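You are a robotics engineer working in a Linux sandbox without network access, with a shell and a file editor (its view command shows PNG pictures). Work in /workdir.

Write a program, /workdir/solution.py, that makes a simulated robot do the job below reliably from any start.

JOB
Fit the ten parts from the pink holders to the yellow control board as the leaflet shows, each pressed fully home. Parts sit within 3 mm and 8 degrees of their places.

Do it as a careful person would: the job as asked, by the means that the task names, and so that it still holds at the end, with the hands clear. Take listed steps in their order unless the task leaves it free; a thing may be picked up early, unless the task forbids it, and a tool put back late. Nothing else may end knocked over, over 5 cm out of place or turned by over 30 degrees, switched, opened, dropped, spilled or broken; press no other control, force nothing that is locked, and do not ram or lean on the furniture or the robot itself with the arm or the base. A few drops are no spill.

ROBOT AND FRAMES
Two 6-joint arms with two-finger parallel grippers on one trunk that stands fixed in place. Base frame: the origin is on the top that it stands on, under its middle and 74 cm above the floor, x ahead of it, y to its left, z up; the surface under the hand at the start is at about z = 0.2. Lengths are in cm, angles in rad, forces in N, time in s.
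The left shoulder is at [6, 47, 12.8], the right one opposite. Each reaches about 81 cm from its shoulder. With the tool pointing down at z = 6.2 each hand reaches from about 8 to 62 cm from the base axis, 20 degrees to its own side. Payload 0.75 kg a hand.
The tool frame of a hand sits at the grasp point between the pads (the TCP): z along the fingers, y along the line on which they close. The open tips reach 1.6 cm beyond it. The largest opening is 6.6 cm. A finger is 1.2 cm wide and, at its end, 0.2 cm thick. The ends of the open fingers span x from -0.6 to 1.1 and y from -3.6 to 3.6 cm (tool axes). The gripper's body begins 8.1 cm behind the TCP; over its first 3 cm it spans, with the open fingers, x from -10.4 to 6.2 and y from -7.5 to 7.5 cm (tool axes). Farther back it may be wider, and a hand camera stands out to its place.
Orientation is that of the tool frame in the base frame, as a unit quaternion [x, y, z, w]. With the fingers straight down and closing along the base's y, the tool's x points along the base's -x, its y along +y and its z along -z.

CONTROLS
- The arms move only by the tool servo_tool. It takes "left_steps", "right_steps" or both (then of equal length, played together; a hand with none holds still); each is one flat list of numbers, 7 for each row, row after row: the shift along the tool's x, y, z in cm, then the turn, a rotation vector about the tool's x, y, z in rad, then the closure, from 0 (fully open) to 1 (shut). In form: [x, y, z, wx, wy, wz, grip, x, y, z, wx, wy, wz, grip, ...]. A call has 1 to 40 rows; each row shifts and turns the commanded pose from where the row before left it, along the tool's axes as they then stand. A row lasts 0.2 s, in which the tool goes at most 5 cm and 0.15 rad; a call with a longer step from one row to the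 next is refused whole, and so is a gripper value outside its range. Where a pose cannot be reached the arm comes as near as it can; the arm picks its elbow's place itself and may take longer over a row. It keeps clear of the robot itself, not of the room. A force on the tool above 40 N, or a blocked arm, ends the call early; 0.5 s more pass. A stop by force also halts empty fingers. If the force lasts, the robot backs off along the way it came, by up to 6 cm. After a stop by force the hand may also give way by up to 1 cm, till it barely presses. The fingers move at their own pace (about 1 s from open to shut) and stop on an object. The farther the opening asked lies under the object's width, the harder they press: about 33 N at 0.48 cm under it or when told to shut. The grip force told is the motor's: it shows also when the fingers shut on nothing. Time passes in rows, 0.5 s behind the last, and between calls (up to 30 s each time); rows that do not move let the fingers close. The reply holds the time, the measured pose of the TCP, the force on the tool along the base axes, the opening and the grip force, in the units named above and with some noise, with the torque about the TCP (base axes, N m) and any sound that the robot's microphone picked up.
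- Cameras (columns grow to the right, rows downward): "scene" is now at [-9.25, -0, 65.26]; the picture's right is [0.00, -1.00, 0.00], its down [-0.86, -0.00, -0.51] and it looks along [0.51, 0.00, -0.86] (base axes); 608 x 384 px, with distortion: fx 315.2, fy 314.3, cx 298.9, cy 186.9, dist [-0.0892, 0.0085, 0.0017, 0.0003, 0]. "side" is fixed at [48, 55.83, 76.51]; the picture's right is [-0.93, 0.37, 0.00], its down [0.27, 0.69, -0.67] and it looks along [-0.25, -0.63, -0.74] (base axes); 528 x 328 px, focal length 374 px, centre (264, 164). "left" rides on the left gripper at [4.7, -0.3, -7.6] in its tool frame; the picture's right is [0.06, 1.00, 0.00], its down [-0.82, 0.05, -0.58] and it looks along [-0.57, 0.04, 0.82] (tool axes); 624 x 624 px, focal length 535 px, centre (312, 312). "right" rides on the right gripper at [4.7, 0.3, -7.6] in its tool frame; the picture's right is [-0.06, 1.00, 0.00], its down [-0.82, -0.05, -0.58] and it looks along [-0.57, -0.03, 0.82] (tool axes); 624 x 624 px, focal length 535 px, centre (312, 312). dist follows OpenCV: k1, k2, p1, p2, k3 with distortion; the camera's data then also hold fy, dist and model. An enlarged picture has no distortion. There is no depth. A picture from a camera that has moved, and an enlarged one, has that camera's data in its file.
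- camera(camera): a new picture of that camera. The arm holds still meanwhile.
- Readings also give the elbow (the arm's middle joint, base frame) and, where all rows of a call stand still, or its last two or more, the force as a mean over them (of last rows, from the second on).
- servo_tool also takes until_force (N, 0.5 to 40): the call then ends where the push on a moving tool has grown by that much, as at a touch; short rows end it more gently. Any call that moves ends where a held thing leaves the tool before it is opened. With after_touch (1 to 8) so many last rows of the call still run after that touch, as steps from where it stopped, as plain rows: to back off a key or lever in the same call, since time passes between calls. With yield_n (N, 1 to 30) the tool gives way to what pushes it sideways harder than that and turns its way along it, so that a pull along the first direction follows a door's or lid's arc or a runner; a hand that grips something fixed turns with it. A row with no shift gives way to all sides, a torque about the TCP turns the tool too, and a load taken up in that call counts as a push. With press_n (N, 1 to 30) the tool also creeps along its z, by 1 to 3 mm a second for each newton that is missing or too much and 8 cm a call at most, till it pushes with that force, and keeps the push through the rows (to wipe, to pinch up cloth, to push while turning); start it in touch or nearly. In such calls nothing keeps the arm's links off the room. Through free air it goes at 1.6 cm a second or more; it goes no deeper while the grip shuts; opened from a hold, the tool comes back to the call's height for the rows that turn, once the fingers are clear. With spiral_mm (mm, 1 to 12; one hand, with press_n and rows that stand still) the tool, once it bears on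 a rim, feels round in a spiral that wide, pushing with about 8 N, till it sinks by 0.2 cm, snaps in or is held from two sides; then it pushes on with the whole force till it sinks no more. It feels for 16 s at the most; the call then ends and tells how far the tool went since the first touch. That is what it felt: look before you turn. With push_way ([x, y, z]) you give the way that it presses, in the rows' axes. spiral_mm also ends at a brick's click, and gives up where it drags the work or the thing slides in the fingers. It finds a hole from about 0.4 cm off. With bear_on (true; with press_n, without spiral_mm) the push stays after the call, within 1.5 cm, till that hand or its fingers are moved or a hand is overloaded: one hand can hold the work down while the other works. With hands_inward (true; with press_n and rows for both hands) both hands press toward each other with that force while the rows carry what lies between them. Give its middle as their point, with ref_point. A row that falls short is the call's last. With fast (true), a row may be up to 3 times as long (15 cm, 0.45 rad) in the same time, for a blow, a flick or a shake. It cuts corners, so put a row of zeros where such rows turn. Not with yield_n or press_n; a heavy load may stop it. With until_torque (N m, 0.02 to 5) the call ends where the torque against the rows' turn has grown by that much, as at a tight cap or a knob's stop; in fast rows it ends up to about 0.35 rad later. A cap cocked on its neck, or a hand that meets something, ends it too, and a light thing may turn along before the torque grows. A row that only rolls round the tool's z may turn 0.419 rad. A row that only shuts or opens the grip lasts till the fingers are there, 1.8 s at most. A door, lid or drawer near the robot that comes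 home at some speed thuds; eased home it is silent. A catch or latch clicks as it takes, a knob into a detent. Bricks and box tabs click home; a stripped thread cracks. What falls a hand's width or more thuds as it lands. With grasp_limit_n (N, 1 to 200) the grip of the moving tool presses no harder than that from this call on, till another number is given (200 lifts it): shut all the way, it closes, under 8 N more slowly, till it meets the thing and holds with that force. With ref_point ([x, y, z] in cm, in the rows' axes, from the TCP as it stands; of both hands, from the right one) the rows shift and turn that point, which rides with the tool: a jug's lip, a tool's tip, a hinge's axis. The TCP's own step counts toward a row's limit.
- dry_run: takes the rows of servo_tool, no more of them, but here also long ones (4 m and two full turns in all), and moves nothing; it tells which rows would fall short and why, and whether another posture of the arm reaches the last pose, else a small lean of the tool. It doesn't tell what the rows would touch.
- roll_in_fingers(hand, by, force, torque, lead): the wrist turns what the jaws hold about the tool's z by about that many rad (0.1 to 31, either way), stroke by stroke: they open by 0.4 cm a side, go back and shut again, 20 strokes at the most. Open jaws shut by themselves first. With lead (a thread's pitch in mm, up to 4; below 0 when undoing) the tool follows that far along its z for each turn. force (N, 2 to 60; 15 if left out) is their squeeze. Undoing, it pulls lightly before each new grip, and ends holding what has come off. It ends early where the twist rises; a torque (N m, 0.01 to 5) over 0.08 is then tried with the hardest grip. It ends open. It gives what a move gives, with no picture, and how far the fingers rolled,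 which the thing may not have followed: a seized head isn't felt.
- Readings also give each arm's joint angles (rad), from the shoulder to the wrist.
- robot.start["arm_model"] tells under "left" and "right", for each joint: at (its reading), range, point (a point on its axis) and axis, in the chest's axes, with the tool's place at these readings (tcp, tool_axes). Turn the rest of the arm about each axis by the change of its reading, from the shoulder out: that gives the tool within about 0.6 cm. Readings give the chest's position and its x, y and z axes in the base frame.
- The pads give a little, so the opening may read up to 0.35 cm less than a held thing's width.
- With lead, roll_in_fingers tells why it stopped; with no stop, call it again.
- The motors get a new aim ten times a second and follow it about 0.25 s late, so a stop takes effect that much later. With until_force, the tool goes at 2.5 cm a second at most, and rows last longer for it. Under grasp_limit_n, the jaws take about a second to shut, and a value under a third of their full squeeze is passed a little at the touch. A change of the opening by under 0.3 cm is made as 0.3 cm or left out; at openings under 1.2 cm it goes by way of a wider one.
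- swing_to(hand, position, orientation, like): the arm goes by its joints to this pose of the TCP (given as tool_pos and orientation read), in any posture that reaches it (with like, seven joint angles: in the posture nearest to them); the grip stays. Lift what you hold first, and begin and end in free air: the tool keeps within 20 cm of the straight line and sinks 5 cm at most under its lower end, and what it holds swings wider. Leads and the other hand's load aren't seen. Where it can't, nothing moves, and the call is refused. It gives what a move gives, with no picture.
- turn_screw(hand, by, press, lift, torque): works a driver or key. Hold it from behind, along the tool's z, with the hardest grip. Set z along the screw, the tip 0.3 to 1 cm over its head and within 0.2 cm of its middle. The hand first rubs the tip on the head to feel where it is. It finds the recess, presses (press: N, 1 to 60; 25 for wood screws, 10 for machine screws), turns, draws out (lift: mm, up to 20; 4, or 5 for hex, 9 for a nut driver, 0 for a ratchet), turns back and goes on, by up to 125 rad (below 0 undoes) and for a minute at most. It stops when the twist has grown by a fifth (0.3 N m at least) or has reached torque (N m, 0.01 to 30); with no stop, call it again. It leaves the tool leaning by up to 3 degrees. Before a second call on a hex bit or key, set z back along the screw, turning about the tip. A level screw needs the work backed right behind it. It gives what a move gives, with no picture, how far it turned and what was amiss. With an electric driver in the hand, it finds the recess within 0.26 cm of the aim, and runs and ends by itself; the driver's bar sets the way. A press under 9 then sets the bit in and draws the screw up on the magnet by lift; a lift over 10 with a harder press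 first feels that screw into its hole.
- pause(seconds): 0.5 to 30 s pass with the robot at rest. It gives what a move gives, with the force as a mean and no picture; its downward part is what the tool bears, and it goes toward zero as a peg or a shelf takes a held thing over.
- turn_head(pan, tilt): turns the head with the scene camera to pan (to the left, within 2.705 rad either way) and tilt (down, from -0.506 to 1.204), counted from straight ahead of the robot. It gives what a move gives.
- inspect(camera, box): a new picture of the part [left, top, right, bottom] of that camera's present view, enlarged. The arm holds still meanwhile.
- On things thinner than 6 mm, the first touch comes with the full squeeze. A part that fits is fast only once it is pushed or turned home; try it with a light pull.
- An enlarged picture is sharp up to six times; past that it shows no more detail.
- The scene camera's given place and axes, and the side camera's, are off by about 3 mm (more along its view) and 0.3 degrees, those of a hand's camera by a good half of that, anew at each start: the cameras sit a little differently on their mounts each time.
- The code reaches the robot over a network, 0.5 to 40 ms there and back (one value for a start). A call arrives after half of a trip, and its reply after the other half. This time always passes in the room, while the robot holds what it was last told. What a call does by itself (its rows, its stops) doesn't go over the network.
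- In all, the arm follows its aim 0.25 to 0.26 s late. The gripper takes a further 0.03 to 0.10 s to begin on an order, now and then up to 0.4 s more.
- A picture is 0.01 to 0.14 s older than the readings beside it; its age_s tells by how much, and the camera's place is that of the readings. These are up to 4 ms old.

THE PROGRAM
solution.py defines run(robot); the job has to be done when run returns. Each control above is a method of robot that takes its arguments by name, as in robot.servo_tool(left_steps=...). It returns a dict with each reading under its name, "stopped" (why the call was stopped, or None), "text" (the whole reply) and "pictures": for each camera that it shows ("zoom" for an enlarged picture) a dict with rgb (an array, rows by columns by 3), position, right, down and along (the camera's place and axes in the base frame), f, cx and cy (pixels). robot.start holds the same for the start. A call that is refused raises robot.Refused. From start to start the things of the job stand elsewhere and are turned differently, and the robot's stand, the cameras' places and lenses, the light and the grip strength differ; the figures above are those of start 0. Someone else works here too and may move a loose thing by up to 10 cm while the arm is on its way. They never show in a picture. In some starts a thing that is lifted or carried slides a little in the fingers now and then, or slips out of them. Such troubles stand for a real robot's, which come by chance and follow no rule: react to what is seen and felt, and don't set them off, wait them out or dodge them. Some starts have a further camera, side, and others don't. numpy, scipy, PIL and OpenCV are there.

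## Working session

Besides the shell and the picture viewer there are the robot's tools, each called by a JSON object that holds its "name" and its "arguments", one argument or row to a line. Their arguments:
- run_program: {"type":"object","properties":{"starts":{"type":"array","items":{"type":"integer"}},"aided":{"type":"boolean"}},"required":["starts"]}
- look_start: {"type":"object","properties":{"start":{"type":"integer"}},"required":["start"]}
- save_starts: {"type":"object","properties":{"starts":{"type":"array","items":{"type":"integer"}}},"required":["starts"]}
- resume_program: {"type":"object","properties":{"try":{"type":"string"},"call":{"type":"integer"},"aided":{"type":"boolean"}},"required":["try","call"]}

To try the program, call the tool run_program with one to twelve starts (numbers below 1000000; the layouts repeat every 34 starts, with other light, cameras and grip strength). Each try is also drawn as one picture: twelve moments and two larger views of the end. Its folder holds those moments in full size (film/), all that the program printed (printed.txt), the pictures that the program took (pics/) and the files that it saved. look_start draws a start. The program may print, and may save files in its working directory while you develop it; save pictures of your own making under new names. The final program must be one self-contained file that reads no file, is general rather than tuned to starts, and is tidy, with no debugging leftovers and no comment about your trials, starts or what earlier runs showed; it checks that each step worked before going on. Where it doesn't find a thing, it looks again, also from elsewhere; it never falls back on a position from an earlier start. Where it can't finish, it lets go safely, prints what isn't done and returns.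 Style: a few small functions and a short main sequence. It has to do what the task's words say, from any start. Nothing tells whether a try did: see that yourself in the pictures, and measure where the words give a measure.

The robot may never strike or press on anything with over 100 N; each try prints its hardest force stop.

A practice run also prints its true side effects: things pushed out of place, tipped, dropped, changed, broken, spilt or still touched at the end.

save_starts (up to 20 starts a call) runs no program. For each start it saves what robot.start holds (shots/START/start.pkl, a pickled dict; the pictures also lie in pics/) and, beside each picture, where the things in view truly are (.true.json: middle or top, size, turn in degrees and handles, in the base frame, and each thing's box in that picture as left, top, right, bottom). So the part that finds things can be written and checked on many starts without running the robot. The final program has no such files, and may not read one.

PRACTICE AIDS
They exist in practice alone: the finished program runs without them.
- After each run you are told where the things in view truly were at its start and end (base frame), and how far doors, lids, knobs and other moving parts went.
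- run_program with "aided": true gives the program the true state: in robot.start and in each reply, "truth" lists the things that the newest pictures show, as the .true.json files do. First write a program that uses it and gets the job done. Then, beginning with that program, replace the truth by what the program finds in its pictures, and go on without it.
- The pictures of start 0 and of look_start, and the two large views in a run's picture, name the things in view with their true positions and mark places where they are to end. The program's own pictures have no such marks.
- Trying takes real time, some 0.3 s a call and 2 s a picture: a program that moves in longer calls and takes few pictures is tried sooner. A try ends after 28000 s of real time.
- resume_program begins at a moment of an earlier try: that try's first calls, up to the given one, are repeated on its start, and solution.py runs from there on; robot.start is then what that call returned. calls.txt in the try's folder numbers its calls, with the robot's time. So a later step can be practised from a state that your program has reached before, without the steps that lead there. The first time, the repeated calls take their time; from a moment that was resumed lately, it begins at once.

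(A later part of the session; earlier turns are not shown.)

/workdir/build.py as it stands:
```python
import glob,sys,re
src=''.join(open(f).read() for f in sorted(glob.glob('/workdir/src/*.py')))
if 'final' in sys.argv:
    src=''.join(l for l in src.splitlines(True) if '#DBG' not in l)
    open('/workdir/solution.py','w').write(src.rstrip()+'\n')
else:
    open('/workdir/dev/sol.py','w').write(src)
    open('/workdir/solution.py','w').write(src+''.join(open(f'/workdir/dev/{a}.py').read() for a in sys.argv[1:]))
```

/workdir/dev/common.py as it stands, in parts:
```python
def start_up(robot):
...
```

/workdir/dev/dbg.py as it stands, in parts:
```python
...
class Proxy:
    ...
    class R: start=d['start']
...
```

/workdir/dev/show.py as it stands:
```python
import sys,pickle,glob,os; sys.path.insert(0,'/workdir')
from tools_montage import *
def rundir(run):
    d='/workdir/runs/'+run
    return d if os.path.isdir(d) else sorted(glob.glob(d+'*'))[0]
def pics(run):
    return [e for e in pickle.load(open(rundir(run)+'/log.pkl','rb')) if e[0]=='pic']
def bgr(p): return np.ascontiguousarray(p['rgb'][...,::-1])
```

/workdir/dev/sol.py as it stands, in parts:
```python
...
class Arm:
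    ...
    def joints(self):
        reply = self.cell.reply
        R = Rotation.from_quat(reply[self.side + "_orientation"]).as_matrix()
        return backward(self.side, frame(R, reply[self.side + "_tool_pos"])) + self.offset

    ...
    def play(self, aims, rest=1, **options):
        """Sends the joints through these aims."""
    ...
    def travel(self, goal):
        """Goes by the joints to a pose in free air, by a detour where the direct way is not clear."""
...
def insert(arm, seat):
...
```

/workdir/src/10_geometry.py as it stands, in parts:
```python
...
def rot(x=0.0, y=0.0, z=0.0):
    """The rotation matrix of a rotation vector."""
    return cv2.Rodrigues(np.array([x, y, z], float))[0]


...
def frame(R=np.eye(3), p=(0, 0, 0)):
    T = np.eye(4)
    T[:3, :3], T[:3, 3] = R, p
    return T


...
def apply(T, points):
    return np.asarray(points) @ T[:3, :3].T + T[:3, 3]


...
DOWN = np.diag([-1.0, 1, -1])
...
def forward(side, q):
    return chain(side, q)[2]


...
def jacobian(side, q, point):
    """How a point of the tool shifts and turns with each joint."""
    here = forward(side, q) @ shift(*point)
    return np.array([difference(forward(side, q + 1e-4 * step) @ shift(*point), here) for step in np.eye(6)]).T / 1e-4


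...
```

```bash
cd /workdir; cat > tmp/j.py <<'E'
import sys; sys.path.insert(0,'/workdir/dev')
from rec import *
np.set_printoptions(precision=1)
D=np.loadtxt(rundir(sys.argv[1])+'/joints.txt'); prev=None
for d in D:
    side='left' if d[1] else 'right'; aim,q=d[2:8],d[8:14]; J=jacobian(side,q,(0,0,3)); R=rot(z=q[0]).T
    a,m=R@apply(forward(side,aim),[0,0,3]),R@apply(forward(side,q),[0,0,3])
    if prev is not None:
        print(int(d[0]),'daim',(aim-prev[0])*1e3,'lag',(aim-q)*1e3,'cmd rtz',R@J[:3]@(aim-prev[0])*10,'got',R@(apply(forward(side,q),[0,0,3])-apply(forward(side,prev[1]),[0,0,3]))*10,'F',R@d[14:17],np.round(R@d[17:20]*10))
    prev=aim,q
print(J[2])
E
python3 tmp/j.py 019 | sed 's/  */ /g; s/\[ /[/g'
```

```text
88 daim [0.7 14.9 18.6 -1.9 -25.3 1.1] lag [-5.6 7.4 7.2 -2.6 -2.8 -8.8] cmd rtz [-0.9 0.1 -12.1] got [0.5 0.6 -5.9] F [-0.6 1.1 2.3] [-0. 1. -1.]
90 daim [-1.8 7.5 20.5 7.3 -26.1 -7. ] lag [-6.4 9.5 2.5 3.6 1.2 -11.7] cmd rtz [-1.3 1. -9.4] got [-1.5 -0. -9.6] F [0.9 -0. 2. ] [-0. 1. -1.]
92 daim [0. 4.3 6.8 7.3 -11.5 0.4] lag [-6.5 9.1 4.4 6.6 0.1 -10.7] cmd rtz [0. 1.6 -4. ] got [0.4 1.1 -3.6] F [1.1 0.9 2.4] [-0. 1. -1.]
94 daim [0. 0. 0. 4.5 1.2 0. ] lag [-6.2 6.7 3.6 2.1 -2.3 -8.8] cmd rtz [-0.3 1. -0.1] got [-1.3 1.8 -1.5] F [0.3 1.1 1.1] [-1. 0. -1.]
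96 daim [-0. -1.2 -1.8 -2.3 -0.8 -0.1] lag [-6.2 5.4 1.7 -0.2 -2.8 -8.9] cmd rtz [0.9 -0.5 1.1] got [0. 0. -0.1] F [-1.8 -0.3 0.1] [1. 1. -0.]
98 daim [-0. -1.5 -2.2 -2.6 0.4 -0.1] lag [-5.3 2.6 1.6 -4.3 -5.8 -7.3] cmd rtz [0.8 -0.5 1.4] got [-0.2 -0.1 -0. ] F [-6.7 0.7 0.5] [0. -1. -1.]
100 daim [-0. -1.7 -2.5 -2.3 0.9 -0.1] lag [-5.2 0.2 -0.9 -2.5 -2.9 -6. ] cmd rtz [0.8 -0.5 1.6] got [0.4 -0.9 -0.2] F [-3.8 0.7 0.6] [0. 0. -1.]
102 daim [-0. -1.6 -2.3 0.8 1. -0.1] lag [-5.2 -0.9 -0.4 -1.8 -5.2 -5.8] cmd rtz [0.6 0.2 1.4] got [0.2 -0. 1. ] F [-6.4 -0.4 0.2] [0. -1. -0.]
104 daim [0. 0. 0. 1.6 -2.1 0. ] lag [-4.9 -0.9 0.3 -2.1 -2.4 -8. ] cmd rtz [0.5 0.4 -0. ] got [1.3 0.3 0.2] F [1.1 0.5 -0.2] [-1. 1. -1.]
106 daim [0. 0. 0. -1. 3.3 0. ] lag [-3.4 -1.5 1.2 -3.1 0.8 -3.5] cmd rtz [-0.7 -0.2 -0. ] got [0.2 -0.7 -0. ] F [3. 0.5 1.2] [-0. 1. -1.]
108 daim [-0. -0.7 -1.1 2.1 6.1 -0. ] lag [-3.3 -2.9 0.3 -1.8 3.1 -3.1] cmd rtz [-1. 0.4 0.6] got [-0.9 0.1 -0.3] F [-0.8 0.1 0.9] [0. -1. -0.]
110 daim [-0. -0.7 -1.1 2.8 2.8 -0. ] lag [-3.3 -2.5 -2.5 1. 6.4 -6. ] cmd rtz [-0.2 0.6 0.6] got [-0.4 -0. 0. ] F [2. 1.3 -0.2] [-0. -1. -0.]
112 daim [-0. -0.7 -1. 4.1 1.1 -0. ] lag [-3.3 -2. -4.4 -0.4 3.4 -3.9] cmd rtz [0.1 0.9 0.5] got [-1.2 1.2 0.2] F [-0.8 0.4 0.4] [-0. -1. -0.]
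114 daim [-0. -0.8 -1.2 -2.6 -1.8 -0. ] lag [-2.7 -3.8 -3.5 -4.5 -1.9 -2.7] cmd rtz [0.9 -0.5 0.8] got [-0.2 -0. 0.1] F [-2.8 0.1 -0.1] [-0. -1. -0.]
116 daim [-0. -0.7 -1.1 -2.4 -2.3 -0. ] lag [-3.2 -5.2 -2.4 1.9 -5.2 -1.8] cmd rtz [1. -0.5 0.7] got [0.5 -1.6 0.5] F [-0.8 0.1 -0.1] [0. 1. 0.]
118 daim [0. 0. 0. 3.8 -2.4 0. ] lag [-3. -4.7 -1.2 -4.5 -5.9 0.4] cmd rtz [0.5 0.8 -0. ] got [0.7 2.1 0.4] F [-4.9 1.2 0.5] [-1. -0. -1.]
120 daim [0. 0. 0. -3.5 0. 0. ] lag [-2.7 -3.6 -2. -0.6 -1.7 0.8] cmd rtz [0. -0.8 0.1] got [0.8 -1.7 0.4] F [-3.4 0.7 -0.3] [1. 1. 0.]
122 daim [0. 0. 0. 2.9 3.1 0. ] lag [-2.5 -4.1 -1. 2.3 0.8 1.1] cmd rtz [-0.7 0.6 -0.1] got [0.2 -0.1 0.1] F [0.9 -0.3 0. ] [1. 1. 1.]
123 daim [0. 6.2 9.5 -0.1 -15.7 0.4] lag [-2.4 1.4 6.9 2.5 0.2 2.1] cmd rtz [0.1 0.1 -5.5] got [2.9 0. -0.7] F [2.3 -0.4 1.5] [1. 1. 1.]
125 daim [0.3 38.2 17.9 -7.3 4.6 0.8] lag [-1.4 35.6 23.4 -6.1 1.3 1.2] cmd rtz [-9.7 -1.4 -22.8] got [-1.6 -0.1 -2.3] F [0.9 -0.5 17.9] [3. 3. -1.]
127 daim [-0.7 -36.6 -24.2 0.5 -0.6 1.8] lag [-2.7 -1.6 -0.4 -1. 0.1 2. ] cmd rtz [10.8 -0.2 24. ] got [0. -0.7 -0.1] F [0.6 0.2 -0.1] [0. 1. -0.]
128 daim [0. -19.5 -21.9 0. 30.6 0. ] lag [-2.3 -17.1 -8.8 -3.3 -1.8 2.5] cmd rtz [1.4 -0.2 15.1] got [-2.8 0.1 5.5] F [0.7 0.5 0.3] [1. -1. 1.]
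130 daim [4.8 -9.9 2.2 0. 15.6 -10.7] lag [2.8 -16.2 -7.2 -3.6 3.8 -5.4] cmd rtz [-3.6 2.1 3.8] got [-1.8 -0.2 4.7] F [2.1 -0.3 0.3] [0. -1. -1.]
132 daim [0.1 24.7 19.3 3.2 -23.5 -2.8] lag [2.1 6.2 4. 2.1 -2.5 -9.6] cmd rtz [-2.5 0.9 -16.9] got [1.2 -0. -3.3] F [-0.8 0.4 2.4] [0. 1. -0.]
134 daim [0. 5. 8. 7. -13.4 0.4] lag [2.4 6.6 5.8 -3.4 -0.3 -3. ] cmd rtz [0.1 1.6 -4.6] got [1.2 2.7 -4. ] F [0.1 -0.6 2.5] [-0. 0. -1.]
136 daim [0. 0. 0. -1. 4.3 0. ] lag [2. 5.9 5. -1. 2.2 -4.5] cmd rtz [-1. -0.2 -0. ] got [-0.7 -0.6 -0.5] F [1.2 0. 1.8] [1. -1. -0.]
138 daim [0. 0. 0. 0.8 2.4 0. ] lag [1.8 6.2 3.8 -0.1 5.5 -4.8] cmd rtz [-0.6 0.2 -0. ] got [-0.2 0.1 -0.2] F [0.3 -0.3 2. ] [0. -1. -0.]
140 daim [0. 0. 0. 0.8 2.1 0. ] lag [1.6 5.7 3.2 1.4 6.7 -5.3] cmd rtz [-0.5 0.2 -0. ] got [-0.4 -0.1 -0.4] F [1.3 -0.8 0.8] [0. -1. -1.]
142 daim [0. 6.3 9.4 -0.1 -15.7 0.3] lag [1.4 10. 5.5 3. 2.8 -5.1] cmd rtz [0. 0.1 -5.5] got [0.2 -0.2 -2.9] F [0.7 0.3 3.4] [1. 2. -1.]
144 daim [-2.4 26.8 18.8 -5.4 0.4 3.4] lag [0.1 24.3 23.9 -3.6 7.3 0.6] cmd rtz [-8.6 -2.3 -17.6] got [-0.2 -0.2 -5.8] F [5.6 0.8 13.9] [2. 1. -0.]
146 daim [-1.2 58.5 28.6 2. -2.1 -2.3] lag [-2.5 64.8 52.2 -1.9 12.7 -1.3] cmd rtz [-14.5 -0.1 -34.9] got [0.1 0.8 -8.3] F [7.3 -1. 36.5] [3. 1. -1.]
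148 daim [1.5 58.4 24.2 1.2 -7.7 -0.4] lag [-1.9 122.9 77.8 2. 2.4 -3.5] cmd rtz [-11.6 1. -33.6] got [-0.1 -0.2 0.3] F [-2.8 0.4 0.1] [0. -1. 0.]
150 daim [0.9 40.6 23.2 -1.1 3.7 1.8] lag [-0.5 164.1 95. -0.1 15.2 -2.7] cmd rtz [-12.4 0.2 -25.1] got [0.1 0. -1.4] F [-3.8 -0.4 -0.1] [-0. -3. 0.]
152 daim [-0.5 39.7 30.6 1.4 -6.3 1. ] lag [6.5 191.1 122.9 -19.1 12. -4.1] cmd rtz [-13. 0.1 -26.6] got [-1.7 0.9 -6.8] F [-0.9 -0.3 5.5] [2. 2. 0.]
154 daim [-7.5 -194.6 -123.9 16.1 -11.7 2.4] lag [-6.3 -3.8 0.2 8.6 -1.4 -1.5] cmd rtz [64.2 0.1 123. ] got [0.1 -0.1 0.3] F [-1.1 0.3 -5.7] [0. -3. -1.]
156 daim [0. 0. 0. 0. 0. 0.] lag [-5.9 -0.2 -1.3 18.8 -6.7 0.9] cmd rtz [0. 0. 0.] got [-1.3 -2.3 1.4] F [0.5 0.2 -3.7] [-0. -1. -0.]
157 daim [9.6 -59.3 -69.3 0. 121.1 0. ] lag [-0.9 -1.8 -6.6 15.9 -2.7 9.6] cmd rtz [-3.1 3.7 46.9] got [-1.6 2. 44.3] F [0.4 0.5 -4. ] [0. -1. -0.]
159 daim [0. -41.2 -87.6 0. 124.2 0. ] lag [-3.1 0.6 -10.7 17.6 1.8 7.4] cmd rtz [-4.3 -0.4 44.5] got [-1.8 0.1 44.2] F [0.5 -0.9 -3.7] [1. -1. -0.]
[0. -45.2 -30. -1.9 -0.3 0. ]
```

```bash
cd /workdir
cat > dev/e_fine.py <<'E'
def run(robot):
    cell = start_up(robot); rng = np.random.default_rng(1)
    arm = cell.arms['left']
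    T = frame(rot(z=-0.5) @ DOWN, apply(cell.board, [-0.4, 7.8, 9])); arm.travel(T)
    base = arm.aim.copy(); R = rot(z=base[0]).T
    profiles = dict(P1=[20, 20, 0], P2=[20, 14, 8, 4, 0], P3=[40, 30, 20, 10, 0], P4=[12, -10, 8, -6, 4, 0], P5=[15, 15, -12, -12, 9, 9, -7, -7, 5, 5, 0], P6=[24, 20, 16, 13, 10, 8, 6, 4, 3, 2, 1, 0], P7=[30,15,6,2,0])
    for mask in ([0, 0, 0, 1, 1, 0], [1, 0, 1, 0, 0, 0]):
      for name, prof in profiles.items():
        res = []
        for k in range(9):
            c = base + np.array(mask) * rng.uniform(-4, 4, 6) * 1e-3
            arm.play([c + np.array(mask) * p * 1e-3 for p in prof], rest=1)
            res.append(R @ (np.array(cell.reply['left_tool_pos']) - forward('left', c)[:3, 3]) * 10)
        res = np.array(res); print(mask, name, 'mean', res.mean(0), 'sd', res.std(0), 'r', res[:, 0].round(1), 't', res[:, 1].round(1))
    for k in range(3):
      res = []
      for d in (8, 6, 6, 6, 6, -14, -6, -6, -6):
        p = np.array(cell.reply['left_tool_pos']); arm.play([arm.aim + [0, d * 1e-3, 0, 0, 0, 0]]); res.append(R @ (cell.reply['left_tool_pos'] - p) * 10)
      print(np.array(res).T.round(1))
E
python3 build.py common e_fine; echo /workdir/runs/016_start0/ck_cal.pkl > dev/resume.txt
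```

```text
(no output)
```

{"name": "resume_program", "arguments": {
  "try": "016_start0",
  "call": 44
}}

```text
start 0: the program ran to its end; ended at 358 s after 154 calls; force stops 0; side effects: none; picture: runs/020_start0/film.png
truly, at the start (base frame, cm): blue plug-in relay middle [16.7, 26.5, 1.5], turned 164.0 degrees; blue plug-in relay middle [41.0, 16.5, 1.5], turned 138.0 degrees; green controller card middle [30.3, -24.9, 3.2], turned -97.0 degrees; green blade fuse middle [39.9, 1.3, 0.6], turned -152.0 degrees; red blade fuse middle [38.0, -11.1, 0.6], turned 173.0 degrees; orange blade fuse middle [47.6, 20.1, 0.6], turned 26.0 degrees; green terminal plug middle [17.3, 19.0, 0.9], turned 148.0 degrees; grey terminal plug middle [36.4, 7.5, 0.9], turned -50.0 degrees; red display module middle [40.5, -28.4, 1.3], turned 128.0 degrees; black knob middle [32.9, -19.9, 2.8], turned 33.0 degrees; pink parts holder middle [24.9, -24.2, 1.4], turned -97.0 degrees; pink parts holder middle [28.5, 19.5, 1.1], turned -90.0 degrees; control board leaflet middle [54.9, -8.7, 13.4], turned -87.0 degrees; brass thumb nut middle [23.4, 32.2, 0.9], turned 90.0 degrees; ferrite bar middle [30.5, 41.0, 0.7], turned -94.0 degrees; copper secondary coil middle [21.6, 41.0, 1.2], turned -86.0 degrees
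truly, at the end (base frame, cm): blue plug-in relay middle [16.7, 26.5, 1.5], turned 164.0 degrees; blue plug-in relay middle [41.0, 16.5, 1.5], turned 138.0 degrees; green controller card middle [30.3, -24.9, 3.2], turned -97.0 degrees; green blade fuse middle [39.9, 1.3, 0.6], turned -152.0 degrees; red blade fuse middle [38.0, -11.1, 0.6], turned 173.0 degrees; orange blade fuse middle [47.6, 20.1, 0.6], turned 26.0 degrees; green terminal plug middle [17.3, 19.0, 0.9], turned 148.0 degrees; grey terminal plug middle [36.4, 7.5, 0.9], turned -50.0 degrees; red display module middle [40.5, -28.4, 1.3], turned 128.0 degrees; black knob middle [32.9, -19.9, 2.8], turned 33.0 degrees; pink parts holder middle [28.5, 19.5, 1.1], turned -90.0 degrees; pink parts holder middle [24.9, -24.2, 1.4], turned -97.0 degrees; brass thumb nut middle [23.4, 32.2, 0.9], turned 90.0 degrees; control board leaflet middle [54.9, -8.7, 13.4], turned -87.0 degrees; copper secondary coil middle [21.6, 41.0, 1.2], turned -86.0 degrees; ferrite bar middle [30.5, 41.0, 0.7], turned -94.0 degrees
0.58] sd [0.56 0.29 0.26] r [-0.6 -1.3 -1.3 -0.5 -0.6 -0.6 -1.4 -0.3  0.4] t [0.4 1.1 1.3 1.1 1.3 0.9 1.1 0.5 1.1]
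[0, 0, 0, 1, 1, 0] P3 mean [0.77 0.66 0.55] sd [0.72 0.33 0.25] r [ 0.6  0.1  0.   0.9  2.3  1.2 -0.2  0.7  1.4] t [0.8 1.2 0.5 0.7 1.1 0.2 0.7 0.2 0.5]
[0, 0, 0, 1, 1, 0] P4 mean [ 0.72 -0.37 -0.31] sd [0.54 0.24 0.36] r [ 1.7  0.9  0.6  0.7  0.1 -0.2  1.2  0.3  1.1] t [-0.2 -0.1 -0.4 -0.3 -0.8 -0.6 -0.5  0.  -0.5]
[0, 0, 0, 1, 1, 0] P5 mean [ 0.8  -0.51 -0.74] sd [0.62 0.35 0.23] r [ 0.1 -0.1  0.8  1.3  0.9  0.9  1.9  1.3  0.1] t [-0.9 -0.2 -0.8 -0.9  0.  -0.3 -0.1 -0.7 -0.8]
[0, 0, 0, 1, 1, 0] P6 mean [ 1.02 -1.02 -1.  ] sd [0.61 0.62 0.24] r [ 1.1  2.2  1.1 -0.1  0.5  1.   1.7  0.7  0.9] t [-0.5 -0.  -1.4 -0.5 -0.5 -1.2 -1.6 -2.  -1.4]
[0, 0, 0, 1, 1, 0] P7 mean [ 1.25 -1.84 -0.88] sd [0.51 0.31 0.15] r [0.9 1.5 1.8 0.6 1.9 1.8 1.  1.2 0.5] t [-1.4 -1.4 -1.6 -1.9 -1.9 -1.8 -2.1 -2.  -2.4]
[1, 0, 1, 0, 0, 0] P1 mean [ 0.19 -2.05 -2.84] sd [0.6  0.51 1.18] r [-0.7 -0.2  0.2  0.4  1.5  0.5  0.3 -0.  -0.3] t [-2.2 -2.1 -1.9 -1.7 -1.8 -3.2 -2.6 -1.8 -1.3]
[1, 0, 1, 0, 0, 0] P2 mean [ 0.52 -1.06 -2.95] sd [0.26 0.63 0.55] r [ 0.6  0.7  0.8  0.5  0.4  0.6  0.8 -0.1  0.3] t [-0.9 -1.5 -0.5 -1.2 -1.2 -1.6 -2.1 -0.2 -0.2]
[1, 0, 1, 0, 0, 0] P3 mean [-0.22 -0.99 -3.22] sd [0.49 0.54 0.88] r [ 0.7  0.4 -0.9 -0.5 -0.7 -0.4 -0.5 -0.3  0.2] t [-1.3 -1.4 -1.2  0.4 -0.7 -0.9 -1.4 -1.2 -1.1]
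[1, 0, 1, 0, 0, 0] P4 mean [ 1.63 -2.46  0.21] sd [0.45 0.48 0.71] r [0.7 1.5 2.3 1.5 1.2 2.1 1.6 1.8 1.9] t [-2.  -1.9 -2.7 -2.6 -2.5 -2.3 -3.4 -2.9 -1.9]
[1, 0, 1, 0, 0, 0] P5 mean [ 1.52 -2.4   0.47] sd [0.86 1.   1.21] r [ 1.8  2.4  1.4  2.4  2.6  1.1 -0.   1.5  0.4] t [-0.8 -3.4 -2.8 -3.5 -3.4 -1.  -2.  -1.6 -3. ]
[1, 0, 1, 0, 0, 0] P6 mean [-0.76 -0.9  -0.83] sd [0.59 0.83 0.76] r [-0.2  0.1 -1.3 -0.8 -0.3 -1.2 -0.7 -1.9 -0.5] t [-0.1 -0.2  0.4 -0.8 -0.6 -1.7 -0.8 -1.8 -2.3]
[1, 0, 1, 0, 0, 0] P7 mean [-1.74 -2.02 -0.37] sd [0.42 0.6  1.07] r [-1.3 -1.9 -1.5 -2.1 -1.3 -1.5 -1.8 -1.5 -2.7] t [-2.4 -1.5 -0.9 -2.4 -1.9 -1.6 -3.  -1.8 -2.6]
[[ 0.5  1.   0.   0.2 -1.3 -0.   0.1  0.7 -0.4]
 [ 0.3 -1.   0.   0.6 -0.5  0.4 -0.  -0.6  0.2]
 [ 0.4  0.  -0.6 -2.3 -3.5  0.1  0.2  0.8  1.4]]
[[ 0.4  1.2 -1.1  0.2  0.5 -0.5 -0.1  0.5 -0.6]
 [-0.   0.1 -0.3 -0.  -0.1 -0.1  0.   0.2  0.1]
 [ 0.3  0.   0.1 -0.1 -3.2 -1.   0.2  4.5  0.5]]
[[ 0.2  0.1 -0.1  1.3 -0.1 -1.5  0.8 -0.1  0. ]
 [-0.  -0.5 -0.2  0.2 -0.6  0.9  0.2 -0.  -0.6]
 [ 0.2  0.1 -0.1  0.2 -2.2 -0.3  0.2  0.2  2.8]]
```

```bash
cd /workdir; wc -l src/*.py dev/*.py; cat build.py
```

```text
   123 src/10_geometry.py
    98 src/20_solids.py
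   120 src/30_models.py
   232 src/40_vision.py
   210 src/50_arm.py
   151 src/60_cell.py
   121 src/70_plans.py
   221 src/80_skills.py
    35 dev/ba.py
    73 dev/ba_board.py
    19 dev/common.py
    16 dev/crops.py
    96 dev/dbg.py
    31 dev/e_ba.py
    19 dev/e_fine.py
     5 dev/e_ins.py
     8 dev/e_one.py
     7 dev/e_survey.py
    46 dev/e_two.py
    47 dev/exp1.py
    17 dev/exp2.py
    24 dev/kin.py
    63 dev/lib0.py
    10 dev/ov.py
    84 dev/parts0.py
     9 dev/plot.py
    22 dev/rec.py
     8 dev/show.py
  1276 dev/sol.py
    17 dev/t_search.py
   133 dev/vis0.py
  3341 total
import glob,sys,re
src=''.join(open(f).read() for f in sorted(glob.glob('/workdir/src/*.py')))
if 'final' in sys.argv:
    src=''.join(l for l in src.splitlines(True) if '#DBG' not in l)
    open('/workdir/solution.py','w').write(src.rstrip()+'\n')
else:
    open('/workdir/dev/sol.py','w').write(src)
    open('/workdir/solution.py','w').write(src+''.join(open(f'/workdir/dev/{a}.py').read() for a in sys.argv[1:]))
```

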